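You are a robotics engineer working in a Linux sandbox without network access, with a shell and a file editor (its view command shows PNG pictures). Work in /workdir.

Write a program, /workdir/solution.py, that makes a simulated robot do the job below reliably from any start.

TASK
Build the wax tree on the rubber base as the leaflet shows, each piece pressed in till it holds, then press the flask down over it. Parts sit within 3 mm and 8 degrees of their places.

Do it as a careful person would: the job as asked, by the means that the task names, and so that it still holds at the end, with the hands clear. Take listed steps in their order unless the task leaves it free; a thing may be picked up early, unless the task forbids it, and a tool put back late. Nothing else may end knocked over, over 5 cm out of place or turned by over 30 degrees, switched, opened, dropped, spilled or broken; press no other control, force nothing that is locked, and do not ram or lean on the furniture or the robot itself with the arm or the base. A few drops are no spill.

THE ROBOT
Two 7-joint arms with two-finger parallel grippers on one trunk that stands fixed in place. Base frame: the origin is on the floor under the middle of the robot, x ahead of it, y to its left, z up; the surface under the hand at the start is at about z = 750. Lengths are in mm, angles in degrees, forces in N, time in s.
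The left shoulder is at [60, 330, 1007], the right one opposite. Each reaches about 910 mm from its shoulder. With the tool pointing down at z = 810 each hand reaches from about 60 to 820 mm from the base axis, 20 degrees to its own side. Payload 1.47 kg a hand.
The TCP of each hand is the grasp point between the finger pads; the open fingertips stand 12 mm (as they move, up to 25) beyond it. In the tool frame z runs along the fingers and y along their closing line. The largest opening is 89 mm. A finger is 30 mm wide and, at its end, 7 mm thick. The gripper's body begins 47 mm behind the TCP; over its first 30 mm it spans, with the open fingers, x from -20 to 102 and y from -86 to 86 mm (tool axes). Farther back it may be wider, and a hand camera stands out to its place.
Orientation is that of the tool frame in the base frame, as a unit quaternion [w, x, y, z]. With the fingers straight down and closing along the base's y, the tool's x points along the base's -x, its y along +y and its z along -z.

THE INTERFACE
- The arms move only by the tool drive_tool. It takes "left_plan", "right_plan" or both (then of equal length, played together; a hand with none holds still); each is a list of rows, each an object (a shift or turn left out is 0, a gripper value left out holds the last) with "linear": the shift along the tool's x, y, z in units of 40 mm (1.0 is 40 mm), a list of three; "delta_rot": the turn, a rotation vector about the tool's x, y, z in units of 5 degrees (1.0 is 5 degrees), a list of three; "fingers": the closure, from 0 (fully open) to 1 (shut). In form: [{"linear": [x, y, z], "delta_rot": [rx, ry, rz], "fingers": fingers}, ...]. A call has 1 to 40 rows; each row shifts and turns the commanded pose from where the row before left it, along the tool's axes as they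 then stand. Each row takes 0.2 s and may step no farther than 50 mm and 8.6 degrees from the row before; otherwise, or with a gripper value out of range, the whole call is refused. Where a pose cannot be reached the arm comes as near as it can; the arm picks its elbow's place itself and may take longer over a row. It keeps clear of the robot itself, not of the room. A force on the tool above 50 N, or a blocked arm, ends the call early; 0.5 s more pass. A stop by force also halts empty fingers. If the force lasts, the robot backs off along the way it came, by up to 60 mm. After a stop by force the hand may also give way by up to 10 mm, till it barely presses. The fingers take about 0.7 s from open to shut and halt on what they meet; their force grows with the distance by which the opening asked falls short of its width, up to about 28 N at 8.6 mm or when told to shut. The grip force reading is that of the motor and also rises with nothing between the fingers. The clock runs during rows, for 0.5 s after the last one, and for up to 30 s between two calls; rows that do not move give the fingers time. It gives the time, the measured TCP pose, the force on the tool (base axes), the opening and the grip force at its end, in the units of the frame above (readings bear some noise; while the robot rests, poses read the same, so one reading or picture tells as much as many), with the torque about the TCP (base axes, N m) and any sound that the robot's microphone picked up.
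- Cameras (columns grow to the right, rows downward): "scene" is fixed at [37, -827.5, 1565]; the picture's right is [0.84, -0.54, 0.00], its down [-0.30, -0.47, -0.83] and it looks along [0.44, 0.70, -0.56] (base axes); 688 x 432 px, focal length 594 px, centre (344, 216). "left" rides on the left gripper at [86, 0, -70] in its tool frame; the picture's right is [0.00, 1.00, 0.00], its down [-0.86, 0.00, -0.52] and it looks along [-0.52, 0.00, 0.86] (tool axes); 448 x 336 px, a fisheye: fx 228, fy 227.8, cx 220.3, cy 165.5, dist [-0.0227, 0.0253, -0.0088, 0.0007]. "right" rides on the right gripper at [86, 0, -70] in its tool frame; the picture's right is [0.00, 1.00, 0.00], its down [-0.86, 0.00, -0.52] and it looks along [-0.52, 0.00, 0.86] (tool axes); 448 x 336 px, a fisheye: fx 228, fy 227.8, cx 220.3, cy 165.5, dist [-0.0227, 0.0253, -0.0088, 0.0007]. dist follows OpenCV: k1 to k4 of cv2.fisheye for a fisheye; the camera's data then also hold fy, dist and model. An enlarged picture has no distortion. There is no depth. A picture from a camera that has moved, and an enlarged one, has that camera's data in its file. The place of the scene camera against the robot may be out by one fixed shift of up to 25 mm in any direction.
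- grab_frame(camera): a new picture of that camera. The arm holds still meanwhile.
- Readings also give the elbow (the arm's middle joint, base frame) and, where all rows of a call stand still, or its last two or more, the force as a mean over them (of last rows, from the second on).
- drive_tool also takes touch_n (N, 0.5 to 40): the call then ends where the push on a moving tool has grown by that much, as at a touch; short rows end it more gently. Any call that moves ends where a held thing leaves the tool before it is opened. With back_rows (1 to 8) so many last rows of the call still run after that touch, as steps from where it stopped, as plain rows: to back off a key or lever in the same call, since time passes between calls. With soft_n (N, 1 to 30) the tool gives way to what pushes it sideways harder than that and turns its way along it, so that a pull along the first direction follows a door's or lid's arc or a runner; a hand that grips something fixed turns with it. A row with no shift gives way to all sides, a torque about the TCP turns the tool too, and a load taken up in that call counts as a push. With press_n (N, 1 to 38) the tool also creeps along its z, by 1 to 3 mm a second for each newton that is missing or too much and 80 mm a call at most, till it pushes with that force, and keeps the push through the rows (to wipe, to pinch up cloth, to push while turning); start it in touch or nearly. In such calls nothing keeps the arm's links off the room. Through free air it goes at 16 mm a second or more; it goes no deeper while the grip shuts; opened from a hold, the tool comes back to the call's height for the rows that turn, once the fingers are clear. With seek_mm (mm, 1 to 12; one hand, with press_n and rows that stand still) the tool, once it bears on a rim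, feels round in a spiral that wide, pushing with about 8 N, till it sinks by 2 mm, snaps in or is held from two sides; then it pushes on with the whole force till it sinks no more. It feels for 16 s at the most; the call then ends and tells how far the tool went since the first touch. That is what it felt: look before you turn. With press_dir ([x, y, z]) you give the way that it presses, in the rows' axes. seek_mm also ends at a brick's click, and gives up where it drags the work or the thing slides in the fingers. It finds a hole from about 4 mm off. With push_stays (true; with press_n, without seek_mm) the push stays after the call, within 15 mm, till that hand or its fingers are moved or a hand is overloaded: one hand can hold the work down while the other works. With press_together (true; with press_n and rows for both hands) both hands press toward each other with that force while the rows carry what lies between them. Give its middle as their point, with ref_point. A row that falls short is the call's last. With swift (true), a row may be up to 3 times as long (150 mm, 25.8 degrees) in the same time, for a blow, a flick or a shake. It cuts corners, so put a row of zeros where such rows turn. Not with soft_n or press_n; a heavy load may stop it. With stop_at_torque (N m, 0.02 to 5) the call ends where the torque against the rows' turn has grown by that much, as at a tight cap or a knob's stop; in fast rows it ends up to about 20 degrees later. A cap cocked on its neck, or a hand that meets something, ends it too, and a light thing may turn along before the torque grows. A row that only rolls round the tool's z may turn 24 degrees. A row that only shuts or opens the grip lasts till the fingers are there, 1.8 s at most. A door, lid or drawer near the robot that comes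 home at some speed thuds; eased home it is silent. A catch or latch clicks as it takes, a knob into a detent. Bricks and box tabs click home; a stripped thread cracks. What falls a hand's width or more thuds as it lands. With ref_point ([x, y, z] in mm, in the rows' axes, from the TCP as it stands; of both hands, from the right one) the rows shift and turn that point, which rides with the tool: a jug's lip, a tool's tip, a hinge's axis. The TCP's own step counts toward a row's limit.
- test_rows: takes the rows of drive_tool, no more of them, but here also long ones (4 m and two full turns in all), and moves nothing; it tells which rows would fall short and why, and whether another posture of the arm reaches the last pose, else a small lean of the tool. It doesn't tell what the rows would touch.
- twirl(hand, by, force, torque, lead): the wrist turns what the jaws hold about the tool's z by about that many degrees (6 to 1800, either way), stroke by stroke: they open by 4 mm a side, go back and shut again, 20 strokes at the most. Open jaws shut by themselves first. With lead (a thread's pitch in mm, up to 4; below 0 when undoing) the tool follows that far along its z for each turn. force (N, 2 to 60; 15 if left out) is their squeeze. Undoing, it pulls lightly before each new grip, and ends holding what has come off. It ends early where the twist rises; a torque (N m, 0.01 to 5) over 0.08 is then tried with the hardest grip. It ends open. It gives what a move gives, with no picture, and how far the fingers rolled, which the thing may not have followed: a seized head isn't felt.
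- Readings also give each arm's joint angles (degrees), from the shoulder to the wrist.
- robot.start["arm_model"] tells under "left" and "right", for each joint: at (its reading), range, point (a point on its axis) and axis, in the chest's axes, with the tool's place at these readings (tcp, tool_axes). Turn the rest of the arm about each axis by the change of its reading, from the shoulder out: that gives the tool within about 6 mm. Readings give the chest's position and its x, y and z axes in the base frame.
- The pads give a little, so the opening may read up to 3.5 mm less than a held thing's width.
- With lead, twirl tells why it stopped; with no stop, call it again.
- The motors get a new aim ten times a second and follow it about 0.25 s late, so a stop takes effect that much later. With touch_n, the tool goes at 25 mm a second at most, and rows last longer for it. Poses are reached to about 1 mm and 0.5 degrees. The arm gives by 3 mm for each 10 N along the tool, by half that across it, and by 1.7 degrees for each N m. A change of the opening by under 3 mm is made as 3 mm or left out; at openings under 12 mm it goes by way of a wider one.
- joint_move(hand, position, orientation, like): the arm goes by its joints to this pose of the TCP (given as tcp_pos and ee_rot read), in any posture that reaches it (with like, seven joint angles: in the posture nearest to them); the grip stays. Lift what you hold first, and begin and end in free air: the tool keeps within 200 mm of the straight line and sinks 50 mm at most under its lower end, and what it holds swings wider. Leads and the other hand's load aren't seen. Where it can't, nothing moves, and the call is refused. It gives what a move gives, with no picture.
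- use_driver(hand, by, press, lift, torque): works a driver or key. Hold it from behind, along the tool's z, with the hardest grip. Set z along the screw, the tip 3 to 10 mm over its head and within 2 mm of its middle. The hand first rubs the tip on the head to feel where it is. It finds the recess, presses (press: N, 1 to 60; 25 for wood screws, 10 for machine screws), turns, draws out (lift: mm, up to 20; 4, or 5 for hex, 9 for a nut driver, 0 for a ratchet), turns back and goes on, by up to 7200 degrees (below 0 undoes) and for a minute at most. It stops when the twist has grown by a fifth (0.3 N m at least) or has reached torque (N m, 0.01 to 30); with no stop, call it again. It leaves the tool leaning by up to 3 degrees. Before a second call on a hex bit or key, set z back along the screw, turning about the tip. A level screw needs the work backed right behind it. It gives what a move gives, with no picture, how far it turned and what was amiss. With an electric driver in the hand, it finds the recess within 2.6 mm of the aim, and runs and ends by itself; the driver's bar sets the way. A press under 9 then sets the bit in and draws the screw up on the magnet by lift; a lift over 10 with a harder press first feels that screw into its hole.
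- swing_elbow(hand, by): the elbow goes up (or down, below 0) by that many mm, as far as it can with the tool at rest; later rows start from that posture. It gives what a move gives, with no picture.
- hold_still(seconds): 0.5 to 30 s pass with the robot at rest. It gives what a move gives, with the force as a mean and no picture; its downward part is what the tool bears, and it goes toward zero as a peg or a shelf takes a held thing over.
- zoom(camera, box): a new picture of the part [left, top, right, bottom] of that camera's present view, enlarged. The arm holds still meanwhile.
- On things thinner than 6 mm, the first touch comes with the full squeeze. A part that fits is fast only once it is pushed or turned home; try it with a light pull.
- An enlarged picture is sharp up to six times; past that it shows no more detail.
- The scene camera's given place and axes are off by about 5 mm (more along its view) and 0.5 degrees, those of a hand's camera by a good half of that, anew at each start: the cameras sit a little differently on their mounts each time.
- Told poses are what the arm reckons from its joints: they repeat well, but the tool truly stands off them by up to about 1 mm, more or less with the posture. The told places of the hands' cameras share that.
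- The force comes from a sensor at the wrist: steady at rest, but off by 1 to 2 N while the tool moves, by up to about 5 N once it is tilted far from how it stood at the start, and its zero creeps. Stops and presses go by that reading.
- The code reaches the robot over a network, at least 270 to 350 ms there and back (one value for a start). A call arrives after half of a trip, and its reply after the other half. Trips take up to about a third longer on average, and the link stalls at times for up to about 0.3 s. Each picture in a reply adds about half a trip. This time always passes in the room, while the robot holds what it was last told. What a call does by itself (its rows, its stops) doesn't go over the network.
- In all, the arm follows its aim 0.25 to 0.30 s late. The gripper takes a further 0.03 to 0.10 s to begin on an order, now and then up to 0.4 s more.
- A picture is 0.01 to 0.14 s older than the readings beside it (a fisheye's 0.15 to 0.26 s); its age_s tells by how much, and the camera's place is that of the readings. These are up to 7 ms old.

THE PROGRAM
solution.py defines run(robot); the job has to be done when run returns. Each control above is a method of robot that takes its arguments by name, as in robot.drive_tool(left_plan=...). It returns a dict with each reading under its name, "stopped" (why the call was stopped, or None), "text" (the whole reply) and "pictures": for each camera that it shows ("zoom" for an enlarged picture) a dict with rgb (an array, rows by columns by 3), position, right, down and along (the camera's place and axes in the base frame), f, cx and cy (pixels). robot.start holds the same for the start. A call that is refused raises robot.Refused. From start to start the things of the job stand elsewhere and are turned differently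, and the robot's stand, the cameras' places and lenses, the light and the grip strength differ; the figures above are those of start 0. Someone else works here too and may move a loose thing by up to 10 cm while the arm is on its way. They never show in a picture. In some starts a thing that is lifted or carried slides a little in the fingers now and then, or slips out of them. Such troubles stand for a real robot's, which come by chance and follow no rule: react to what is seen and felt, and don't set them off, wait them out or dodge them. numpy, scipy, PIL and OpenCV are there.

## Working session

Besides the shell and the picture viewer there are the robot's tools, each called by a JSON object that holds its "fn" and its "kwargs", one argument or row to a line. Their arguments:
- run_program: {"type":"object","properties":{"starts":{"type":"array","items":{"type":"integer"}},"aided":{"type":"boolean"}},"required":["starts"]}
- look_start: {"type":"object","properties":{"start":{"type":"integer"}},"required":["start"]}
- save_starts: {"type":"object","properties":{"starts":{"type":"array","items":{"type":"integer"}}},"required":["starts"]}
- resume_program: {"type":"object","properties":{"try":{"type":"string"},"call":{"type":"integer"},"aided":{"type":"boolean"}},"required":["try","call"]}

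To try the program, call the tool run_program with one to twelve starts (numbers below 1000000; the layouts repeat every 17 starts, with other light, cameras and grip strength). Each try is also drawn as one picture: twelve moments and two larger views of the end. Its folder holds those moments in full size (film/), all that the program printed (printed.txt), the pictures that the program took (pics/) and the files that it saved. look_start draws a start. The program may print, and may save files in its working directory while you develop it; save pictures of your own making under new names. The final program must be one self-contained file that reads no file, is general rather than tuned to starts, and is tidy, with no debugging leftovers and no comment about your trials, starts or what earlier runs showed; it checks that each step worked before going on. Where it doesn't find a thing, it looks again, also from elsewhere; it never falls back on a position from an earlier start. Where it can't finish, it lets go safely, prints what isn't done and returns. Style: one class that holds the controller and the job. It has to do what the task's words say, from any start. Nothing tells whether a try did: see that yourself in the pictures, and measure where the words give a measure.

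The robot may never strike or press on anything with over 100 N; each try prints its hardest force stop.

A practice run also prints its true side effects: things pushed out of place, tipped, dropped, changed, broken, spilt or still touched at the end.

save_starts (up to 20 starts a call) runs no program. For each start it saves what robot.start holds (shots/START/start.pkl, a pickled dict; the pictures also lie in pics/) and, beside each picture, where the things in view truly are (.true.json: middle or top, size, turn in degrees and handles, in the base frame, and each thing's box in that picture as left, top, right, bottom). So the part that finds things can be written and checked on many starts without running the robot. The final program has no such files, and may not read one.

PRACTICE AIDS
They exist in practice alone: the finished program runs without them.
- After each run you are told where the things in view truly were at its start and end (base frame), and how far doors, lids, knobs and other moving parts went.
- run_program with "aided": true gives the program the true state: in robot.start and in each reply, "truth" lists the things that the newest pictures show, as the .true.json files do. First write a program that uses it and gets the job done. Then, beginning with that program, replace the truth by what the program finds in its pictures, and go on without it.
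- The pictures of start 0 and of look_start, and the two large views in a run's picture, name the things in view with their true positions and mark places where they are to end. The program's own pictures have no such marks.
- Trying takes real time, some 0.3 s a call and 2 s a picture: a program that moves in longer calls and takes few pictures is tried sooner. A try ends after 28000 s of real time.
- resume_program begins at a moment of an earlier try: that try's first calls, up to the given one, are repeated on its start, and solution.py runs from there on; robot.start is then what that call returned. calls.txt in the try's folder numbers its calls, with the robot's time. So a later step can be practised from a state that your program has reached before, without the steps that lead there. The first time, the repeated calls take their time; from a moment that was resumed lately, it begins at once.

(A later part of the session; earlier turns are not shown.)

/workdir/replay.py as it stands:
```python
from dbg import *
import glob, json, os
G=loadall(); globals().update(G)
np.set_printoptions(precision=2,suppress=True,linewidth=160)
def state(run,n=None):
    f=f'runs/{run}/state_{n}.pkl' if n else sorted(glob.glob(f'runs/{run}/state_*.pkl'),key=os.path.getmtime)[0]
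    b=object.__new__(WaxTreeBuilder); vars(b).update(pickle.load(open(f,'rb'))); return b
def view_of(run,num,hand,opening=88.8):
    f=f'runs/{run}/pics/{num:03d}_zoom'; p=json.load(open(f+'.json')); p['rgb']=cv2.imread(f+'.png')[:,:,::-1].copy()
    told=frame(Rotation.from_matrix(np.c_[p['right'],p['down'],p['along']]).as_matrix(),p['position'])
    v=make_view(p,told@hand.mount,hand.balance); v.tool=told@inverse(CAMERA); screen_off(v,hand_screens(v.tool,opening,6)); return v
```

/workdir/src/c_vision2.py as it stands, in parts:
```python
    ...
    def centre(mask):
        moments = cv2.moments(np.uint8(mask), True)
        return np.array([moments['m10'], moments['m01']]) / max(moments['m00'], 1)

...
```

```bash
cd /workdir; cat src/c_vision2.py; cat src/e2_map.py
```

```text
# ---------------------------------------------------------------- finding things

# How each kind of thing can lie: its tilt, the height of what it rests on, and its roll.
RESTING = {'stem': [(90, 0, 0)], 'signet': [(85, 0, 0), (68, 0, 90)], 'dome': [(82, 0, 0), (68, 0, 90)],
           'band': [(0, 5, 0), (88, 0, 0), (68, 0, 90)],
           'red tier': [(0, 0, 0), (0, BOARD_HEIGHT, 0), (-110, 0, 0)],
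           'yellow tier': [(0, 0, 0), (0, BOARD_HEIGHT, 0), (-114, 0, 0)]}


def pixel_grid(view, spacing=1):
    rows, columns = np.mgrid[:view.size[0]:spacing, :view.size[1]:spacing]
    return np.dstack([columns, rows]) + (spacing - 1) / 2


def screen_off(view, screens):
    """Adds screens to a view, and notes which of its pixels are still free of them."""
    view.screens = view.screens + screens
    spots = at_height(view, pixel_grid(view, 4), TABLE + 10)
    hidden = screened(view, spots.reshape(-1, 3)).reshape(spots.shape[:2])
    view.free = cv2.resize(np.uint8(hidden), view.size[::-1], interpolation=cv2.INTER_NEAREST) == 0


def middle(thing):
    return apply(thing.pose, thing.shape.middle)


def laid(kind, spot, yaw, tilt, support=0, roll=0):
    """The pose of a thing that rests with its middle over a spot."""
    pose = turn(Z, yaw) @ turn(Y, tilt) @ turn(Z, roll)
    shape = SHAPES[kind]
    return shift([*(spot - apply(pose, shape.middle))[:2], TABLE + support - apply(pose, shape.points)[:, 2].min()]) @ pose


def thing_at(kind, pose, doubt):
    showing = sunk(SHAPES[kind], PEG_DEPTH) if kind == 'band' and pose[2, 2] > 0.7 else SHAPES[kind]
    return Record(kind=kind, shape=SHAPES[kind], score=0.0, seat=None, **vars(body([(showing, np.eye(4))], pose, doubt)))


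def patches(view, colour):
    """The patches of a colour that have the size of a part, as masks."""
    scale = project(view, at_height(view, np.array(view.size[::-1]) / 2, TABLE))[1] / view.f
    share = likeness(view, colour) * view.free
    coloured = share > {'blue': 0.15, 'yellow': 0.2}.get(colour, 0.4)
    gap = 12 if colour == 'yellow' else 4
    count, labels = cv2.connectedComponents(cv2.dilate(np.uint8(coloured), np.ones((int(gap / scale) + 1,) * 2)))
    masks = (coloured & (labels == label) for label in range(1, count))
    return [mask for mask in masks if 25 < mask.sum() * scale ** 2 < 3000 and share[mask].max() > 0.6
            and mask[2:-2, 2:-2].sum() == mask.sum()]


def recognise(view, colour, patch):
    """The thing of that colour whose silhouette best explains a patch of the picture, with its score."""
    def centre(mask):
        moments = cv2.moments(np.uint8(mask), True)
        return np.array([moments['m10'], moments['m01']]) / max(moments['m00'], 1)

    def overlap(mask):
        return np.count_nonzero(mask & patch) / np.count_nonzero((mask & view.free) | patch)

    seen, things = centre(patch), []
    for kind, way in ((kind, way) for kind in RESTING if SHAPES[kind].colour == colour for way in RESTING[kind]):
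        shape, guesses = SHAPES[kind], []
        height = apply(laid(kind, np.zeros(3), 0, *way), shape.middle)[2]
        spot = at_height(view, seen, height)
        for yaw in np.arange(0, 360 if way[0] else shape.period, 15):
            pose = laid(kind, spot, yaw, *way)
            mask, slide = paint(view, [(shape, pose)])[0] > 0, 0
            for _ in range(3):
                step = np.int32(np.round(seen - centre(mask & view.free)))
                mask, slide = np.roll(mask, step, axis=(1, 0)), slide + step
            guesses.append((overlap(mask), shift(at_height(view, seen + slide, height) - spot) @ pose))
        lean = 15 if 'tier' in kind else 4
        for share, pose in sorted(guesses, key=lambda guess: -guess[0])[:3]:
            thing = thing_at(kind, pose, (5, 5, lean / 3, lean, lean, 15))
            if share > 0.2:
                fit([thing], [view], (5, 4, 3, 2, 1.2))
                thing.score = overlap(paint(view, [(shape, thing.pose)])[0] > 0) * (0.5 + 0.5 * thing.match)
            things.append(thing)
    return max(things, key=lambda thing: thing.score)


def edge_field(view):
    """For each pixel how much darker it is than its surroundings, and its edge's strength along a doubled angle."""
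    tone = np.dstack([np.log(view.light + 20), 4 * view.hue])
    across, down = (cv2.Sobel(tone, cv2.CV_32F, *order, scale=1 / 8) for order in ((1, 0), (0, 1)))
    strength = (across ** 2 + down ** 2).sum(axis=2) + 0.02 ** 2
    dark = np.clip(cv2.GaussianBlur(tone[..., 0], (0, 0), view.f / 40) - tone[..., 0], -0.1, 0.3) / 0.2
    field = np.dstack([dark, (across ** 2 - down ** 2).sum(axis=2) / strength, 2 * (across * down).sum(axis=2) / strength])
    return np.float32(field * view.free[..., None])


def flask_scores(view, field, poses):
    """How well each pose of the flask fits: by the edges along its rims and sides, and by its rows of holes."""
    eye = np.einsum('nij,ni->nj', poses[:, :3, :3], view.pose[:3, 3] - poses[:, :3, 3])
    bearing = np.arctan2(eye[:, 1], eye[:, 0])[:, None]
    spread = np.arccos(FLASK_RADIUS / np.maximum(np.hypot(eye[:, 0], eye[:, 1]), FLASK_RADIUS))[:, None]

    def pixels(angle, height, radius=FLASK_RADIUS):
        local = np.stack(np.broadcast_arrays(radius * np.cos(angle), radius * np.sin(angle), height), axis=-1)
        return project(view, local @ poses[:, :3, :3].transpose(0, 2, 1) + poses[:, None, :3, 3])[0]

    def values(places):
        return sample(field, places) * in_picture(view, places)[..., None]

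    def edge(line, shown=1):
        way = np.diff(line, axis=1) @ np.array([1, 1j])
        along = values((line[:, 1:] + line[:, :-1]) / 2)[..., 1:] @ np.array([1, -1j]) * np.exp(2j * np.angle(way))
        return -np.mean(shown * along.real, axis=1)

    near = bearing + spread * np.linspace(-0.95, 0.95, 30)
    far = bearing + np.pi + (np.pi - spread) * np.linspace(-0.95, 0.95, 40)
    facing = sum(edge(pixels(bearing + side * spread, np.linspace(0, FLASK_LENGTH, 25))) for side in (1, -1))
    inside = 0
    for end, band, beyond in ((0, FLASK_BAND, -eye[:, 2:]), (FLASK_LENGTH, FLASK_LENGTH - FLASK_BAND, eye[:, 2:] - FLASK_LENGTH)):
        facing += edge(pixels(near, end)) + 0.5 * edge(pixels(near, band))
        inside += edge(pixels(far, end), beyond > 0)
        crossing = FLASK_LENGTH * (eye[:, :2] @ [1, 1j])[:, None] + beyond * FLASK_BORE * np.exp(1j * far[:, 1:])
        through = (beyond > 0) & (np.abs(crossing) < FLASK_BORE * (FLASK_LENGTH + beyond))
        if through.any():
            inside += edge(pixels(far, FLASK_LENGTH - end, FLASK_BORE), through)
    round_about = bearing + 0.7 * spread * np.linspace(-1, 1, 30)
    dark = sum(values(pixels(round_about, FLASK_LENGTH / 2 + row * FLASK_HOLE_PITCH))[..., 0] for row in range(-2, 3))
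    holes = np.abs(np.mean((dark - dark.mean(axis=1, keepdims=True)) * np.exp(1j * FLASK_HOLES * round_about), axis=1))
    outside = np.minimum(spread[:, 0], 1) ** 4
    return (outside * facing + inside) / (2 + 3 * outside), outside * holes / 2


def fit_flask(view, field, pose, doubt, pivot=None, axes=np.eye(3)):
    """Narrows a cloud of poses, spread by doubt about a pivot or the flask's middle, down to the one that fits best."""
    doubt = np.add(doubt, 1e-4)
    random, mean, spread = np.random.default_rng(0), np.zeros(6), np.diag(doubt ** 2)
    centre = apply(pose, SHAPES['flask'].middle)
    pivot, scale = centre if pivot is None else pivot, project(view, centre)[1] / view.f
    for count in (1200, 600, *[300] * 6):
        changes = random.multivariate_normal(mean, spread, count)
        spins = Rotation.from_rotvec(changes[:, 3:] @ axes.T, degrees=True).as_matrix()
        poses = np.tile(pose, (len(changes), 1, 1))
        poses[:, :3, :3], poses[:, :3, 3] = spins @ pose[:3, :3], pivot + changes[:, :3] @ axes.T + spins @ (pose[:3, 3] - pivot)
        blurred = cv2.GaussianBlur(field, (0, 0), np.clip(0.15 * np.sqrt(np.trace(spread)) / scale, 1, 6))
        edges, holes = flask_scores(view, blurred, poses)
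        best = np.argsort(0.002 * np.sum((changes / doubt) ** 2, axis=1) - edges - holes)[:18]
        spread, mean = np.cov(changes[best].T) + 0.1 * spread, changes[best].mean(axis=0)
    flask = thing_at('flask', poses[best[0]], doubt)
    flask.match, flask.score = edges[best[0]], edges[best[0]] * holes[best[0]] ** 0.25
    return flask


def find_flask(view):
    """The flask: lying where grey specks are thickest in the picture, or standing where it fits best."""
    field = edge_field(view)
    scale = (view.pose[2, 3] - TABLE - 70) / view.f
    spots = at_height(view, pixel_grid(view), TABLE + FLASK_LENGTH / 2)
    over_table = np.all((spots > MAP[0, 0] + 100 * X) & (spots < MAP[-1, -1] + 100 * Z), axis=2)
    smooth = cv2.GaussianBlur(field[..., 0], (0, 0), 2.5 / scale)
    bends = [cv2.Sobel(smooth, cv2.CV_32F, *order) for order in ((2, 0), (0, 2), (1, 1))]
    specks = np.maximum(-(bends[0] + bends[1]) - np.hypot(bends[0] - bends[1], 2 * bends[2]), 0)
    specks = cv2.GaussianBlur(specks * cv2.erode(likeness(view, 'grey'), np.ones((5, 5))), (0, 0), 25 / scale) * over_table
    spot = spots.reshape(-1, 3)[specks.argmax()]
    spot = spot + 25 * unit(spot - view.pose[:3, 3])
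    best = max((fit_flask(view, field, laid('flask', spot, yaw, 90), (10, 10, 0, 0, 0, 10)) for yaw in range(0, 180, 30)),
               key=lambda flask: flask.score)
    flasks = [fit_flask(view, field, best.pose @ shift(row * FLASK_HOLE_PITCH * Z), best.doubt / 3) for row in (-1, 0, 1)]
    standing = np.array([shift([x, y, TABLE]) for x, y, _ in [spot, *spots[::6, ::6][over_table[::6, ::6]]]])
    edges, holes = flask_scores(view, cv2.GaussianBlur(field, (0, 0), 2.5), standing)
    for _ in range(4):
        pose = standing[np.argmax(edges * holes ** 0.25)]
        edges[np.linalg.norm((standing - pose)[:, :3, 3], axis=1) < 30] = 0
        flasks.append(fit_flask(view, field, pose, (6, 6, 0, 0, 0, 0)))
    return max(flasks, key=lambda flask: flask.score)


def brightness_steps(views, spots, way):
    """How much brighter the table plane looks just beyond each spot than just before it."""
    total, count = 0, 0
    for view in views:
        before, beyond = (project(view, spots + reach * way)[0] for reach in (-4, 5))
        shown = np.prod([in_picture(view, pixels) * sample(np.float32(view.free), pixels) for pixels in (before, beyond)], axis=0)
        total += shown * np.clip(np.log((sample(view.light, beyond) + 5) / (sample(view.light, before) + 5)), -0.3, 0.3)
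        count += shown
    return total / np.maximum(count, 1)


def find_leaflet(views):
    """The pose of the middle of the leaflet's lower edge, x pointing into it; None where it doesn't show."""
    best, found = 0.08, None
    depths, sides = np.arange(520, 1000, 3.0), np.arange(-500, 800, 5.0)
    for yaw in range(-30, 31, 2):
        spots = apply(turn(Z, yaw), np.dstack(np.broadcast_arrays(depths[:, None], sides, TABLE)))
        steps = cv2.blur(np.float32(brightness_steps(views, spots, turn(Z, yaw)[:3, 0])), (int(LEAFLET_WIDTH / 5), 1),
                         borderType=cv2.BORDER_CONSTANT)
        if steps.max() > best:
            best, found = steps.max(), shift(spots.reshape(-1, 3)[steps.argmax()]) @ turn(Z, yaw)
    return found


def find_wall(views):
    """The y of the table's left edge, where the wall stands, or of as much of the table as shows."""
    sides = np.arange(440, 640, 2.0)
    spots = np.dstack(np.broadcast_arrays(np.arange(500, 880, 5.0), sides[:, None], TABLE))
    steps = np.percentile(brightness_steps(views, spots, Y), 25, axis=1)
    return sides[steps.argmax()] - 4 if steps.max() > 0.08 else sides[-1]


MAP_CELL = 3.0
MAP = np.dstack(np.broadcast_arrays(np.arange(200, 950, MAP_CELL)[:, None], np.arange(-450, 680, MAP_CELL), TABLE + BOARD_HEIGHT))


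def find_base(view):
    """The base, where a black disc of its size shows best on the table."""
    pixels = project(view, MAP)[0]
    shown = in_picture(view, pixels) * sample(np.float32(view.free), pixels)
    black = shown * sample(likeness(view, 'black'), pixels)
    radius = MAP_CELL * np.hypot(*np.mgrid[-24:25, -24:25])
    inside, around = (np.float32(zone / zone.sum()) for zone in (radius < 50, (radius > 58) & (radius < 72)))
    disc = cv2.filter2D(black, -1, inside) - cv2.filter2D(black + 0.7 * (1 - shown), -1, around)
    base = thing_at('base', shift(MAP.reshape(-1, 3)[disc.argmax()] - BOARD_HEIGHT * Z), (5, 5, 0.3, 0.1, 0.1, 0))
    fit([base], [view], (8, 5, 3, 2, 1.2))
    base.score = disc.max() * base.match
    return base


def wood_in(view):
    """For each cell of the map how much a board shows there, and whether the cell is in view."""
    top, foot = project(view, MAP)[0], project(view, MAP - BOARD_HEIGHT * Z)[0]
    shown = in_picture(view, top) * in_picture(view, foot) * sample(np.float32(view.free), top) > 0.9
    return shown * np.minimum(sample(likeness(view, 'wood'), top), sample(likeness(view, 'wood'), foot)), shown


def board_cells(wood):
    """The cells of the map that the boards cover, filled in where things stand on them."""
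    solid_wood = cv2.morphologyEx(np.uint8(wood > 0.35), cv2.MORPH_OPEN, np.ones((5, 5)))
    cells = np.zeros(wood.shape, np.uint8)
    for contour in cv2.findContours(solid_wood, cv2.RETR_EXTERNAL, cv2.CHAIN_APPROX_SIMPLE)[0]:
        if cv2.contourArea(contour) * MAP_CELL ** 2 > 1500:
            cv2.fillConvexPoly(cells, cv2.convexHull(contour), 1)
    return cells > 0



    def calibrate(self, hand):
        """Balances the camera's colours on the table, and finds its place on the hand from the fingertips."""
        view = self.look(hand, apply(hand.pose @ CAMERA, 300 * Z), 600)
        spots = at_height(view, pixel_grid(view), TABLE)
        red, blue = np.median(view.hue[(np.abs(spots[..., 0] - 580) < 90) & view.free], axis=0)
        hand.balance = hand.balance / 3 / np.array([red, 1 - red - blue, blue])
        self.set_opening(hand, 20)
        view = self.look(hand, apply(hand.pose, 12 * Z), 70)
        view.screens, view.doubt, told = [], 3.0, view.pose
        fit([body([(finger_shape(hand.opening), np.eye(4))], view.tool, 0)], [view], (4, 3, 2, 1.2, 0.7, 0.5))
        hand.mount = hand.mount @ inverse(told) @ view.pose
        hand.calibrated = True

    def leaflet_screens(self):
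        return [] if self.leaflet is None else [(self.leaflet @ turn(Y, LEAFLET_LEAN), *LEAFLET_BOX)]

    def fixed_screens(self):
        """The leaflet and the tree: what shows there is no loose part."""
        standing = [(shape, self.tree.pose @ pose) for shape, pose in self.tree.parts[1:]] if self.tree else []
        standing += [(thing.shape, thing.pose) for thing in self.things if thing.seat]
        return self.leaflet_screens() + [(pose, shape.points.min(axis=0) - 4, shape.points.max(axis=0) + 4) for shape, pose in standing]

    def sightings(self, view, flask):
        """The loose things that a view shows."""
        screen_off(view, self.fixed_screens())
        wanted = self.wanted()
        colours = {SHAPES[kind].colour for kind in wanted if kind in RESTING}
        seen = [recognise(view, colour, patch) for colour in sorted(colours) for patch in patches(view, colour)]
        seen += [find_flask(view)] if flask else []
        seen += [find_base(view)] if 'base' in wanted else []
        return [thing for thing in seen if thing.kind in wanted and thing.score > LEAST_SCORE[thing.shape.colour]]

    def wanted(self):
        """The kinds of the parts that are still loose."""
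        return BUILD_ORDER[len(self.tree.parts) if self.tree else 0:]

    def sweep(self, offset):
        """Pictures of the whole table."""
        views = []
        for hand in self.hands[::-1]:
            self.park(self.other(hand))
            for x, y, elevation in SURVEY[hand.name]:
                eye = np.minimum(np.add((x, y, SURVEY_HEIGHT), offset), [np.inf, self.wall - 120, np.inf])
                self.travel(hand, gaze_pose(eye, 0, elevation))
                if not hand.calibrated:
                    self.calibrate(hand)
                self.set_opening(hand, FULL_OPENING)
                views.append(self.look(hand, apply(hand.pose @ CAMERA, 300 * Z), 600))
        return views

    def survey(self):
        """Makes the map anew, and looks again from elsewhere while a part is missing from it."""
        views, seen, known = [], [], self.things
        for offset in SURVEY_OFFSETS:
            latest = self.sweep(offset)
            views += latest
            self.leaflet = find_leaflet(views)
            if self.leaflet is not None:
                self.front = apply(self.leaflet, [(0, -LEAFLET_WIDTH / 2, 0), (0, LEAFLET_WIDTH / 2, 0)])[:, 0].min() - 50
            seen += [thing for view in latest for thing in self.sightings(view, flask=True)]
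            self.wall = find_wall(views)
            wood, shown = np.sum([wood_in(view) for view in views], axis=0)
            self.wood = wood / np.maximum(shown, 1)
            self.things = [thing for thing in known if thing.seat]
            for thing in sorted(seen, key=lambda thing: -thing.score) + known:
                alike = [other for other in self.things if other.shape.colour == thing.shape.colour]
                if (sum(other.kind == thing.kind for other in alike) < self.wanted().count(thing.kind)
                        and all(np.linalg.norm((middle(other) - middle(thing))[:2]) > 22 for other in alike)):
                    self.things.append(thing)
            if len(self.things) == len(self.wanted()):
                return

    def refresh(self, view, flask):
        """Renews the part of the map that a view shows."""
        def shown(thing, margin):
            pixels = project(view, apply(thing.pose, thing.shape.skin[::10]))[0]
            return in_picture(view, pixels, margin).all() and sample(np.float32(view.free), pixels).mean() > 0.7

        def outdated(thing):
            if thing.kind == 'flask' or thing.seat:
                return flask and not thing.seat
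            return shown(thing, 25) or any(other.shape.colour == thing.shape.colour
                                           and np.linalg.norm(middle(other) - middle(thing)) < 20 for other in seen)

        seen = [thing for thing in self.sightings(view, flask) if shown(thing, 0)]
        self.things = seen + [thing for thing in self.things if not outdated(thing)]
        wood, cells = wood_in(view)
        self.wood[cells] = wood[cells]
        for thing in seen:
            self.settle(thing, view)

    def on_board(self, thing):
        cell = np.clip(np.round((middle(thing) - MAP[0, 0])[:2] / MAP_CELL), 0, np.array(MAP.shape[:2]) - 1)
        return board_cells(self.wood)[tuple(np.int32(cell))]

    def settle(self, thing, view):
        """Slides a thing along the line of sight, if that is steep, till it rests on the table or a board, where it nearly does."""
        rests = TABLE + (5 if thing.kind == 'band' and thing.pose[2, 2] > 0.7 else BOARD_HEIGHT) * self.on_board(thing)
        if 'tier' in thing.kind:
            rests = TABLE + BOARD_HEIGHT * (lowest(thing) > TABLE + BOARD_HEIGHT / 2)
            if abs(rests - lowest(thing)) > 5 or 5 < angle_between(thing.pose[:3, 2], Z) < 45:
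                return
        ray = middle(thing) - view.pose[:3, 3]
        ray = ray if angle_between(ray, -Z) < 65 else Z
        thing.pose = shift(ray * (rests - lowest(thing)) / ray[2]) @ thing.pose

    def best_lookout(self, hand, tools, merit):
        """Of these poses for looking, the best that is in reach and clear of everything, with its joint angles."""
        other = self.other(hand)
        joints, comfort = postures(hand.arm, tools, self.wall)
        (own, radii), (others, _) = arm_balls(hand.arm, joints), arm_balls(other.arm, other.joints[None])
        apart = (np.linalg.norm(own[:, :, None] - others, axis=3) - radii[:, None] - radii).min(axis=(1, 2))
        merit = merit + np.minimum(comfort, 15) + 0.1 * np.minimum(apart, 70) - 0.02 * np.abs(joints - hand.joints).max(axis=1)
        merit[(comfort < 0) | (apart < 20) | (self.room(tools, FULL_OPENING, self.obstacles(), 30) < 25)] = -np.inf
        return (tools[merit.argmax()], joints[merit.argmax()]) if np.isfinite(merit.max()) else None

    def go_and_look(self, hand, tools, merit):
        lookout = self.best_lookout(hand, tools, merit)
        if not (lookout and self.travel(hand, *lookout)):
            return False
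        if not hand.load and hand.opening < FULL_OPENING - 5:
            self.set_opening(hand, FULL_OPENING)
        return True

    def overlook(self, hand, spot, aside=0):
        """Takes the hand's camera to a place over a spot, at least so far aside; tells whether it could."""
        eyes = [(np.array([*spot[:2], LOOK_HEIGHT]) - apply(turn(Z, azimuth), away * X), azimuth)
                for away in (0, 60, 130, 200) if away >= aside for azimuth in range(0, 360, 30)]
        tools = np.array([gaze_pose(eye, azimuth, 90 - angle_between(spot - eye, -Z)) for eye, azimuth in eyes])
        merit = self.random.uniform(0, 8 * self.snags_at(spot), len(eyes)) - 0.05 * np.linalg.norm([eye - spot for eye, _ in eyes], axis=1)
        return self.go_and_look(hand, tools, merit)

    def watch(self, hand, tool):
        """Takes the other hand's camera to where it will see the lower end of this hand's load, with the tool there."""
        spot, things = apply(tool @ hand.load.grip, 4 * Z), cKDTree(self.obstacles())
        own_sight, tools, merit = unit(spot - (tool @ CAMERA)[:3, 3]), [], []
        for azimuth, elevation in itertools.product(range(0, 360, 15), (22, 32, 42)):
            way = (turn(Z, azimuth) @ turn(Y, elevation))[:3, 0]
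            ray = spot - np.arange(4, 200, 3)[:, None] * way
            gap = min(things.query(ray)[0].min(), clearance(tool[None], hand.opening, ray)[0], 6)
            across = np.linalg.norm(np.cross(way, own_sight))
            if gap < 2.5 or across < 0.5:
                continue
            for distance, (aside, steeper) in itertools.product((240, 310, 390), ((0, 0), (0, 15), (-28, 8), (28, 8))):
                tools.append(gaze_pose(spot - distance * way, azimuth + aside + 180, 180 - elevation - steeper))
                merit.append(2 * gap + 10 * across + 15 * abs(way @ tool[:3, 1]) - 0.04 * distance - 0.2 * elevation - 0.1 * abs(aside))
        if tools and self.go_and_look(self.other(hand), np.array(tools), np.array(merit)):
            self.other(hand).station = 'watching'

    def obstacles(self, without=None):
        """Points all over what stands on the table."""
        clouds = [apply(thing.pose, thing.shape.skin) for thing in self.things if thing is not without]
        boards = board_cells(self.wood)
        rims = boards & ~(cv2.erode(np.uint8(boards), np.ones((3, 3))) > 0)
        clouds += [MAP[boards]] + [MAP[rims] - depth * Z for depth in (4, 8, 12)]
        if self.tree:
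            clouds += [apply(self.tree.pose @ pose, shape.skin) for shape, pose in self.tree.parts]
        return np.vstack(clouds)

    def room(self, tools, opening, points, most=6.0):
        """For each tool pose the least distance from the hand to the points, the table, the leaflet and the wall."""
        corners = hand_corners(tools, opening, first=3)
        least = np.minimum(corners[..., 2] - TABLE - 3, self.wall - 15 - corners[..., 1]).min(axis=1)
        if self.leaflet is not None:
            face = apply(inverse(self.leaflet @ turn(Y, LEAFLET_LEAN)), hand_corners(tools, opening))
            margins = np.where(np.arange(face.shape[1]) < face.shape[1] - corners.shape[1], 2, 10)
            least = np.minimum(least, np.maximum(-margins - face[..., 0], np.abs(face[..., 1]) - LEAFLET_WIDTH / 2 - 60).min(axis=1))
        near = np.linalg.norm(points - tools[:, :3, 3].mean(axis=0), axis=1) < 330 + np.ptp(tools[:, :3, 3], axis=0).max()
        free = least > 0
        least[free] = np.minimum(least[free], clearance(tools[free], opening, points[near], most))
        return least
```

```bash
cd /workdir; cat src/e3_plan.py src/d_grasp.py
```

```text
    # ------------------------------------------------------------ planning

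    def plan(self, thing, goals, choose=grasps):
        """The best hand and grasp to take a thing from where it lies to one of the goal poses; None if there is none."""
        ways = choose(thing)
        if not (ways and len(goals)):
            return None
        tools = np.array([way.tool for way in ways])
        others, own = self.obstacles(without=thing), apply(thing.pose, thing.shape.skin)
        room = self.swept_room([shift(rise * Z) @ tools @ shift(-back * Z) for back, rise in ((0, 0), (15, 0), (35, 0), (45, 40))], ways[0].opening, np.vstack([others, own]))
        usable = np.flatnonzero((room > LEAST_ROOM) & (clearance(tools, ways[0].width + 2, own) > 0))
        options, snags = [], self.snags_at(middle(thing))
        for hand in self.hands if len(usable) else []:
            taking, comfort = self.working_postures(hand, tools[usable])
            merit = np.array([ways[index].merit for index in usable]) + room_merit(room[usable])
            merit += self.random.uniform(0, min(1.5 * snags, 4), len(merit))
            option = self.placing(hand, thing.kind, inverse(thing.pose) @ tools[usable], ways[0].width, goals, others, merit, comfort)
            if option:
                options.append(Record(**vars(option), grasp=ways[usable[option.index]], choose=choose,
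                                      taking=taking[option.index], room=room[usable[option.index]]))
        return max(options, key=lambda option: option.merit + 1.5 * option.hand.side + self.random.uniform(0, 4 * snags), default=None)

    def snags_at(self, spot):
        """How often something has failed at a spot; the more often, the more the next plan is left to chance."""
        return sum(np.linalg.norm(spot - other) < 25 for other in self.snags)

    def placing(self, hand, kind, holds, width, goals, points, merit=(0,), comfort=(90,)):
        """The best of the ways to bring a part, with the tool at one of these holds on it, to one of the goals."""
        hold, goal = (index.ravel() for index in np.indices((len(holds), len(goals))))
        places = goals[goal] @ holds[hold]
        fitting = (places[:, 2, 2] < 0.05) & (places[:, 2, 0] > -0.55) & (np.take(comfort, hold) >= LEAST_EASE)
        hold, goal, places = hold[fitting], goal[fitting], places[fitting]
        if not len(places):
            return None
        room = self.swept_room([places, shift(12 * Z) @ places, places @ shift(-15 * Z)], release_opening(width), points)
        merit = np.take(merit, hold) + room_merit(room)
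        ranked = np.flatnonzero(room > LEAST_ROOM)
        ranked = ranked[np.argsort(-merit[ranked], kind='stable')]
        for batch in (ranked[first:first + 120] for first in range(0, len(ranked), 120)):
            joints, easy = self.working_postures(hand, places[batch], 170 if kind == 'flask' else 70)
            easy = np.minimum(easy, np.take(comfort, hold[batch]))
            total = np.where(easy >= LEAST_EASE, merit[batch] + 0.3 * np.minimum(easy, 15), -np.inf)
            if np.isfinite(total.max()):
                best = batch[total.argmax()]
                return Record(hand=hand, index=hold[best], goal=goals[goal[best]], putting=joints[total.argmax()],
                              merit=total.max(), there=room[best], comfort=easy[total.argmax()])
        return None

    def swept_room(self, stages, opening, points):
        """The least room that each tool pose has over the stages of its way."""
        least = np.full(len(stages[0]), np.inf)
        for tools in stages:
            free = least > 0
            if free.any():
                least[free] = np.minimum(least[free], self.room(tools[free], opening, points))
        return least

    def working_postures(self, hand, tools, rise=70):
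        """Postures for these poses, and their ease there and a little higher up."""
        joints, comfort = postures(hand.arm, tools, self.wall)
        higher, reached = solve_arm(hand.arm, shift(rise * Z) @ tools, joints, 12)
        return joints, np.minimum(comfort, np.where(reached, ease(hand.arm, higher, self.wall), -1000))

    def ease_of_taking(self, tools, opening, points):
        """For each tool pose how easily one of the hands gets there."""
        comfort = np.max([self.working_postures(hand, tools)[1] for hand in self.hands], axis=0)
        return np.minimum(comfort, 10 * self.room(tools, opening, points))

    def ease_from_above(self, spot, yaws):
        """For each yaw how easily a hand comes down on a spot with its fingers closing along that yaw."""
        pitches = np.array([0, 15, 30] * 2)
        tools = np.array([shift(spot) @ turn(Z, yaw + side) @ turn(Y, pitch) @ turn(Y, 180)
                          for yaw in yaws for side, pitch in zip([90] * 3 + [-90] * 3, pitches)])
        comfort = np.max([self.working_postures(hand, tools)[1] + 2 * hand.side for hand in self.hands], axis=0)
        comfort = np.minimum(comfort, self.room(tools, 20, np.zeros((1, 3)), 30))
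        return (np.minimum(comfort, 15).reshape(len(yaws), -1) - 0.1 * pitches).max(axis=1)

    def best_heading(self):
        """The heading of the tree that is nearest to the leaflet's and has all its cups within easy reach."""
        yaws = np.arange(-90, 90, 10)
        comfort = np.min([self.ease_from_above(apply(self.tree.pose, cup + 135 * Z), yaws) for cup in CUPS], axis=0)
        return yaws[np.argmax(comfort - 0.03 * np.abs(yaws))]

    def seat(self, number):
        """The pose, on the base, of the part of that number."""
        bearer, place = SEATS[number]
        return self.tree.parts[bearer][1] @ shift(place)

    def seats(self, number, period):
        """The poses of a part in the seat of that number, turned by each multiple of the period."""
        return np.array([self.tree.pose @ self.seat(number) @ turn(Z, yaw) for yaw in range(0, 360, period)])

    def rests(self, kind, number, least_room):
        """The poses in which a part may be left loosely in a seat, to be taken again from above with that much room."""
        goals = shift((8 if kind == 'stem' else 2.2) * Z) @ self.seats(number, 15)
        if kind not in RINGS:
            return goals
        ways = top_grasps(thing_at(kind, shift(LOOSE * Z), 0), *FACES[kind], (90,), (0,), (0, -4, 4, -8, 8))
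        tools, points = (self.seats(number, 15)[:, None] @ np.array([way.tool for way in ways])).reshape(-1, 4, 4), self.obstacles()
        taking, leaving = (self.room(tools, opening, points).reshape(len(goals), -1)
                           for opening in (ways[0].opening, release_opening(ways[0].width)))
        home = np.where(goals[:, :3, 0] @ goals[0, :3, 0] > 0, 0, len(goals) // 2)
        comfort = self.ease_from_above(goals[0, :3, 3] + 45 * Z, [heading(goal[:3, 0]) for goal in goals])
        return goals[(comfort >= min(comfort.max() - 2, 8)) & np.any((taking > least_room) & (leaving[home] > min(least_room, 1)), axis=1)]

    def routes(self, thing):
        """The moves that bring a thing on, the best first: their aim, seat, grasps and goal poses."""
        kind, number = thing.kind, len(self.tree.parts)
        if stands(thing):
            homes = self.seats(number, max(thing.shape.period, 15))
            if thing.seat == number:
                yield 'home', number, grasps, homes[[np.argmax(homes[:, :3, 0] @ thing.pose[:3, 0])]]
            yield 'home', number, grasps, homes
        if thing.seat:
            return
        if self.snags_at(middle(thing)) % 3 == 2 and not stands(thing):
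            yield 'table', None, rough_grasps, self.free_places(thing)
        spares = [later for later in range(len(SEATS) - 1, number, -1) if SEATS[later][0] == SEATS[number][0] and kind in RINGS]
        seats = [number] * (kind != 'flask') + [later for later in spares if BUILD_ORDER[later] in RINGS]
        for least_room, seat in itertools.product((1.6, LEAST_ROOM) if kind in RINGS else (0,), seats):
            for choose in [grasps] + [rough_grasps] * bool(stands(thing)):
                yield 'seat', seat, choose, self.rests(kind, seat, least_room)
        if not (kind in RINGS and stands(thing)):
            for choose in (grasps, rough_grasps, end_grasps):
                yield 'table', None, choose, self.free_places(thing)

    def route(self, thing):
        """The plan for a thing's next move; None if it has none.  A ring or the stem may first have to be laid flat or drawn out."""
        ring, snags, sweep = thing.kind in RINGS, self.snags_at(middle(thing)), None
        fallen = not (thing.seat or stands(thing) and self.on_board(thing)) if ring else thing.kind == 'stem' and not stands(thing)
        if fallen and ring and on_edge(thing):
            sweep = self.plan_topple(thing) if snags % 2 == stands(thing) else None
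        elif fallen and ring and snags % 3 == 2:
            sweep = self.plan_drag(thing)
        if sweep:
            return sweep
        for aim, seat, choose, goals in self.routes(thing):
            plan = self.plan(thing, goals, choose)
            if plan:
                return Record(**vars(plan), aim=aim, seat=seat, goals=goals)
        if fallen:
            return self.plan_topple(thing) if ring and on_edge(thing) else self.plan_drag(thing)
        return None

    def plan_sweep(self, tools, way, sinking, points):
        """The best hand and pose to take the shut fingers along a way, after sinking by so much; None if there is none."""
        room = self.swept_room([shift(part * way + rise * Z) @ tools for part in np.linspace(0, 1, 5) for rise in (0, 30, 60)], 0, points)
        options = []
        for hand in self.hands:
            joints, comfort = self.working_postures(hand, tools)
            comfort = np.minimum(comfort, self.working_postures(hand, shift(way) @ tools)[1])
            options += [Record(aim='drag', hand=hand, tool=tools[index], way=way, sinking=sinking, taking=joints[index],
                               merit=room_merit(room[index]) + 0.3 * min(comfort[index], 15))
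                        for index in np.flatnonzero((room > -1) & (comfort >= LEAST_EASE))]
        return max(options, key=lambda option: option.merit, default=None)

    def plan_topple(self, ring):
        """A sweep that lays flat a ring that stands on its edge; None if there is none."""
        plans = [self.plan_sweep(shift(-way / 2) @ pushers(ring), way, 0, self.obstacles(without=ring))
                 for way in (side * 40 * unit(ring.pose[:3, 0] * [1, 1, 0]) for side in (1, -1))]
        return max(filter(None, plans), key=lambda plan: plan.merit, default=None)

    def plan_drag(self, thing):
        """A sweep that drags a lying ring, or rolls the stem, to where there is more room; None if there is none."""
        points = self.obstacles(without=thing)
        yaws = heading(thing.pose[:3, 2]) + np.array([90, -90]) if thing.kind == 'stem' else range(0, 360, 15)
        ways = np.array([apply(turn(Z, yaw), length * X) for yaw in yaws for length in (40, 70, 100, 140, 180)])
        paths = apply(thing.pose, RING_CENTRE * Z) + ways[:, None] * np.linspace(0, 1, 25)[:, None]
        gaps = self.gaps(paths, points)
        clear = (gaps.min(axis=1) > min(gaps[0, 0] - 1, 20)) & (paths[:, -1, 0] > min(self.near_edge(), paths[0, 0, 0]))
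        ways, ends = ways[clear], paths[clear, -1]
        merit = [np.mean(self.ease_of_taking(shift(end + 20 * Z) @ DOWNWARD, 28, points) > LEAST_EASE)
                 - np.linalg.norm(end[:2] - WORK_SPOT) / 500 - np.linalg.norm(way) / 1000 for way, end in zip(ways, ends)]
        plans = (self.plan_sweep(hooks(thing, way), way, HOOKING.get(thing.kind, 10), points) for way in ways[np.argsort(merit)[::-1]])
        return next(filter(None, plans), None)

    def near_edge(self):
        """The least x at which the table is sure to bear a thing."""
        return max(MAP[board_cells(self.wood)][:, 0].min(initial=520) + 30, 380)

    def gaps(self, spots, points):
        """How far spots on the table are from the points and from the leaflet's foot."""
        if self.leaflet is not None:
            points = np.vstack([points, apply(self.leaflet, np.linspace(-Y, Y, 200) * LEAFLET_WIDTH / 2)])
        return cKDTree(points[:, :2]).query(spots[..., :2])[0]

    def free_places(self, thing):
        """Poses of a thing as it lies, or of the flask on end, on clear spots of the table where it is easy to take."""
        points = self.obstacles(without=thing)
        spots = np.array([(x, y, TABLE) for x in np.arange(self.near_edge(), min(660, self.front), 20) for y in range(-200, 330, 20)])
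        merit = np.minimum(self.gaps(spots, points), 85) - 0.05 * np.linalg.norm(spots[:, :2] - WORK_SPOT, axis=1)
        merit[np.linalg.norm((spots - middle(thing))[:, :2], axis=1) < 30] -= 25
        poses = FLASK_ENDS if thing.kind == 'flask' else [shift([*-middle(thing)[:2], -lowest(thing)]) @ thing.pose]
        goals = []
        for _ in range(3):
            spot = spots[merit.argmax()]
            merit[np.linalg.norm(spots - spot, axis=1) < 70] = -np.inf
            goals += [shift(spot) @ turn(Z, yaw) @ pose for yaw in range(0, 360, 30) for pose in poses]
        goals = np.array(goals)
        if thing.kind == 'flask' or stands(thing):
            return goals
        grasp = max(grasps(thing), key=lambda grasp: grasp.merit - 5 * grasp.tool[2, 0])
        comfort = self.ease_of_taking(goals @ inverse(thing.pose) @ grasp.tool, grasp.opening, points)
        return goals[comfort >= min(comfort.max(), 10)]
# ---------------------------------------------------------------- grasps

RINGS = ('band', 'signet', 'dome')
# The thickness by which a standing ring is held, and the heights on it that the fingertips may have.
FACES = {'band': (5.4, (21, 24, 27)), 'signet': (9.9, (25, 28)), 'dome': (12.0, (24, 27))}
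# A lying ring may lean to one side, and slips under a fingertip that is farther than this from the table.
LOW_SIDES = {'signet': 0.7, 'dome': 1.4}


def lowest(thing):
    return apply(thing.pose, thing.shape.points)[:, 2].min()


def stands(thing):
    return abs(thing.pose[2, 2]) > 0.7


def on_edge(ring):
    return abs(ring.pose[2, 0]) < 0.5


def release_opening(width):
    return max(width + 4, LEAST_OPENING)


def room_merit(room):
    return 3 * np.sqrt(np.clip(room, 0, 4))


def grasp_record(tool, spot, width, merit, spare=7.0, rests=False):
    """A grasp: the fingers come with so much to spare, and rest on what the thing lies on or not."""
    return Record(tool=tool, spot=spot, width=width, opening=max(width + spare, LEAST_OPENING), merit=merit, rests=rests)


def low_grasps(thing, height, width, rolls, pitches, offsets, spare=7.0):
    """Grasps of a lying thing at a height on its axis, with the fingertips beside it on the table.

    At no roll the camera is over the thing's upper end; a pitch above zero takes the camera down.
    """
    found, spot = [], apply(thing.pose, height * Z)
    rise = spot[2] - lowest(thing)
    for roll, pitch, across in itertools.product(rolls, pitches, offsets):
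        forward = apply(turn(Z, roll), unit(thing.pose[:3, 2] * [1, 1, 0]))
        sine, cosine = np.sin(np.radians(pitch)), np.cos(np.radians(pitch))
        gap = FINGER_HALF_WIDTH * abs(sine) - across * sine
        if gap < min(rise - 0.8, LOW_SIDES.get(thing.kind, rise)):
            tool = grip_pose(spot, np.cross(forward, Z), -cosine * Z - sine * forward, width, (rise - gap) / cosine, across)
            merit = min(rise - gap, 3) - 0.015 * across ** 2 - 0.04 * abs(wrapped(roll, 180)) - 0.03 * abs(pitch)
            found.append(grasp_record(tool, spot, width, merit, spare, rests=True))
    return found


def top_grasps(thing, width, heights, yaws, pitches, offsets=(0,), spare=5.0):
    """Grasps of a standing thing from above, with the fingertips at one of these heights on it."""
    found = []
    for yaw, height, pitch, across in itertools.product(yaws, heights, pitches, offsets):
        axes = thing.pose @ shift((height + 6) * Z) @ turn(Z, yaw) @ turn(Y, pitch)
        tool = grip_pose(axes[:3, 3], axes[:3, 1], -axes[:3, 2], width, 6, across)
        merit = 5 - 0.1 * abs(pitch) - 0.2 * (height - heights[0]) - 0.03 * across ** 2
        found.append(grasp_record(tool, axes[:3, 3], width, merit, spare))
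    return found


def flask_grasps(thing, slants):
    """Grasps of the flask's wall at either end, one finger inside and one outside; a slant is a pitch, a depth and an offset."""
    found = []
    for end, yaw in itertools.product(thing.pose @ FLASK_ENDS, range(0, 360, 15)):
        place = end @ turn(Z, yaw) @ shift((FLASK_RADIUS - 1.8, 0, 10))
        for side, sign, (pitch, depth, across) in itertools.product((1, -1), (1, -1), slants):
            tool = grip_pose(place[:3, 3], side * place[:3, 0], (place @ turn(X, sign * pitch))[:3, 2], 4, depth, -side * sign * across)
            found.append(grasp_record(tool, place[:3, 3], 4, 4 - 0.1 * pitch + 2 * max(place[2, 0], abs(place[2, 2])), spare=16))
    return found


def grasps(thing):
    """The ways to take a thing so that it can be set upright."""
    if thing.kind == 'flask':
        return flask_grasps(thing, [(0, 12, 0), (15, 12, 0)])
    if thing.kind in RINGS:
        if stands(thing):
            return top_grasps(thing, *FACES[thing.kind], (90, -90), (0, -15, 15, 30), (0, -4, 4, -8, 8))
        rolls = (0, -45, 45) if thing.kind == 'band' else (0, -12, 12, -24, 24)
        return low_grasps(thing, RING_CENTRE, 2 * RING_RADIUS, rolls, (0, 3, 6, 12), (0, -4, 4, -7, 7, 10))
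    if stands(thing):
        return top_grasps(thing, 12.7, (19, 22) if thing.kind == 'stem' else (22, 27), range(0, 360, 12), (0, 15, 30), spare=10)
    if thing.kind == 'stem':
        return low_grasps(thing, 25, 12.6, (0,), (24, 28, 32, 35), (5, 7, 9, 11))
    return low_grasps(thing, 30, 12.6, (0,), (10, 20, 30), (0, 5, 9))


def rough_grasps(thing):
    """More ways to take a thing, good enough to move it to a better place."""
    if thing.kind == 'flask':
        return flask_grasps(thing, [(30, 4, 4.6), (45, 5.7, 10.3)])
    if stands(thing):
        return top_grasps(thing, 20, (20,), (0, 180), (0, 15, 30, 45), (0, -6, 6)) if thing.kind in RINGS else []
    pitches, offsets = (0, 15, 28, -12, -24, -36), (0, -6, 6, -9, 9, -11)
    if thing.kind in RINGS:
        return low_grasps(thing, RING_CENTRE, 2 * RING_RADIUS, range(0, 360, 45 if thing.kind == 'band' else 15), pitches, offsets)
    return low_grasps(thing, 23 if thing.kind == 'stem' else 30, 12.6, (0, 180, -15, 15, 165, 195), pitches, offsets, spare=12)


def end_grasps(thing):
    """Grasps of the lying stem from end to end, to get it out of a tight place."""
    if stands(thing) or thing.kind != 'stem':
        return []
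    return low_grasps(thing, 20, 40, (90, -90), (0, 15, 28, -15, -30), (0, -6, 6, -10, 10))


def hooks(thing, way):
    """Tool poses that have a corner of the shut fingers in a lying ring's bore, or behind the lying stem's top, to draw it along a way."""
    corner, spot, yaws = np.array([-FINGER_HALF_WIDTH, 0, fingertip(0)]), apply(thing.pose, RING_CENTRE * Z), range(0, 360, 10)
    if thing.kind == 'stem':
        spot, yaws = spot + 5 * Z - 4 * unit(way), heading(way) + np.array([0, -10, 10, -20, 20])
    return np.array([shift(spot) @ turn(Z, yaw) @ turn(Y, pitch) @ shift(-corner) for pitch in (225, 235, 244) for yaw in yaws])


def pushers(thing):
    """Tool poses that have the shut fingers' tips, flat side on, at the top of a ring that stands on its edge."""
    place = shift([*apply(thing.pose, RING_CENTRE * Z)[:2], TABLE + 16]) @ turn(Z, heading(thing.pose[:3, 0]))
    return np.array([place @ turn(Z, yaw) @ turn(Y, 180 + pitch) @ shift(-fingertip(0) * Z) for yaw in (90, -90) for pitch in (0, 25, -25)])
```

```bash
cd /workdir; cat dbg.py | head -40; ls runs/044_start36/state_* | sort -t_ -k3 -n | head -60 | tr '\n' ' '; cat > /tmp/a.py <<'E'
from replay import *
run='044_start36'
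b=state(run,789); h=b.hands[0]
# rectify all pictures into the same camera frame to see whether the flask stays put
ims=[]
for n in (807,810,812,814,816,818,820,824,827):
    v=view_of(run,n,h,5.9)
    f,c=300,np.array([220,150])
    s=f/v.f
    M=np.float32([[s,0,c[0]-s*v.centre[0]],[0,s,c[1]-s*v.centre[1]]])
    im=cv2.warpAffine(v.rgb[:,:,::-1],M*2,(880,700)) if 0 else cv2.warpAffine(v.rgb[:,:,::-1],np.float32([[2*s,0,440-2*s*v.centre[0]],[0,2*s,330-2*s*v.centre[1]]]),(600,500))
    for x in range(0,600,50): cv2.line(im,(x,0),(x,500),(0,255,255),1)
    for y in range(0,500,50): cv2.line(im,(0,y),(600,y),(0,255,255),1)
    cv2.putText(im,str(n),(10,30),0,1,(0,0,255),2); ims.append(im)
cv2.imwrite('v/m.jpg',np.vstack([np.hstack(ims[i:i+3]) for i in (0,3,6)]))
E
PYTHONPATH=.:$PYTHONPATH python3 /tmp/a.py
```

```text
import pickle, numpy as np, cv2
np.set_printoptions(precision=2,suppress=True,linewidth=170)
def load(*names):
    g={}
    exec(''.join(open(f'/workdir/src/{n}.py').read() for n in names),g); return g
def overlay(G,view,placed,k=1):
    im=cv2.resize(view.rgb[:,:,::-1].copy(),None,fx=k,fy=k,interpolation=cv2.INTER_CUBIC)
    for o in G['outlines'](view,placed):
        if len(o[0]):
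            for u,v in G['project'](view,o[0])[0]: cv2.circle(im,(int((u+.5)*k),int((v+.5)*k)),0 if k<2 else 1,(255,255,0),-1)
    return im
def grid(ims,cols,out,w=None):
    if w: ims=[cv2.resize(i,(w,w*i.shape[0]//i.shape[1]),interpolation=cv2.INTER_AREA) for i in ims]
    ims=list(ims)
    while len(ims)%cols: ims.append(ims[0]*0)
    cv2.imwrite(out,np.vstack([np.hstack(ims[i:i+cols]) for i in range(0,len(ims),cols)]))
def survey(n):
    return pickle.load(open(f'/workdir/runs/{9 if n<9 else 10:03d}_start{n}/log.pkl','rb'))
def toview(G,l,bal=(1,1,1)):
    v=G['make_view'](l['pic'],l['pose'],bal); v.tool=l['tool']; return v
import glob,json
def loadall():
    g={}
    exec(''.join(open(f).read() for f in sorted(glob.glob('/workdir/src/*.py'))),g); return g
def truths(n):
    T=[]
    for l in survey(n):
        for t in l['truth']:
            if not any(t['name']==u['name'] and t['centre']==u['centre'] for u in T): T.append(t)
    return T
runs/044_start36/state_38.pkl runs/044_start36/state_42.pkl runs/044_start36/state_83.pkl runs/044_start36/state_102.pkl runs/044_start36/state_143.pkl runs/044_start36/state_193.pkl runs/044_start36/state_236.pkl runs/044_start36/state_279.pkl runs/044_start36/state_328.pkl runs/044_start36/state_371.pkl runs/044_start36/state_414.pkl runs/044_start36/state_462.pkl runs/044_start36/state_481.pkl runs/044_start36/state_525.pkl runs/044_start36/state_544.pkl runs/044_start36/state_583.pkl runs/044_start36/state_599.pkl runs/044_start36/state_640.pkl runs/044_start36/state_656.pkl runs/044_start36/state_691.pkl runs/044_start36/state_707.pkl runs/044_start36/state_742.pkl runs/044_start36/state_757.pkl runs/044_start36/state_789.pkl runs/044_start36/state_837.pkl runs/044_start36/state_875.pkl runs/044_start36/state_882.pkl runs/044_start36/state_918.pkl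 runs/044_start36/state_958.pkl runs/044_start36/state_994.pkl runs/044_start36/state_1034.pkl runs/044_start36/state_1072.pkl runs/044_start36/state_1079.pkl runs/044_start36/state_1115.pkl runs/044_start36/state_1153.pkl runs/044_start36/state_1226.pkl Traceback (most recent call last):
  File "/tmp/a.py", line 7, in <module>
    v=view_of(run,n,h,5.9)
  File "/workdir/replay.py", line 9, in view_of
    f=f'runs/{run}/pics/{num:03d}_zoom'; p=json.load(open(f+'.json')); p['rgb']=cv2.imread(f+'.png')[:,:,::-1].copy()
                                                     ~~~~^^^^^^^^^^^
FileNotFoundError: [Errno 2] No such file or directory: 'runs/044_start36/pics/807_zoom.json'
```

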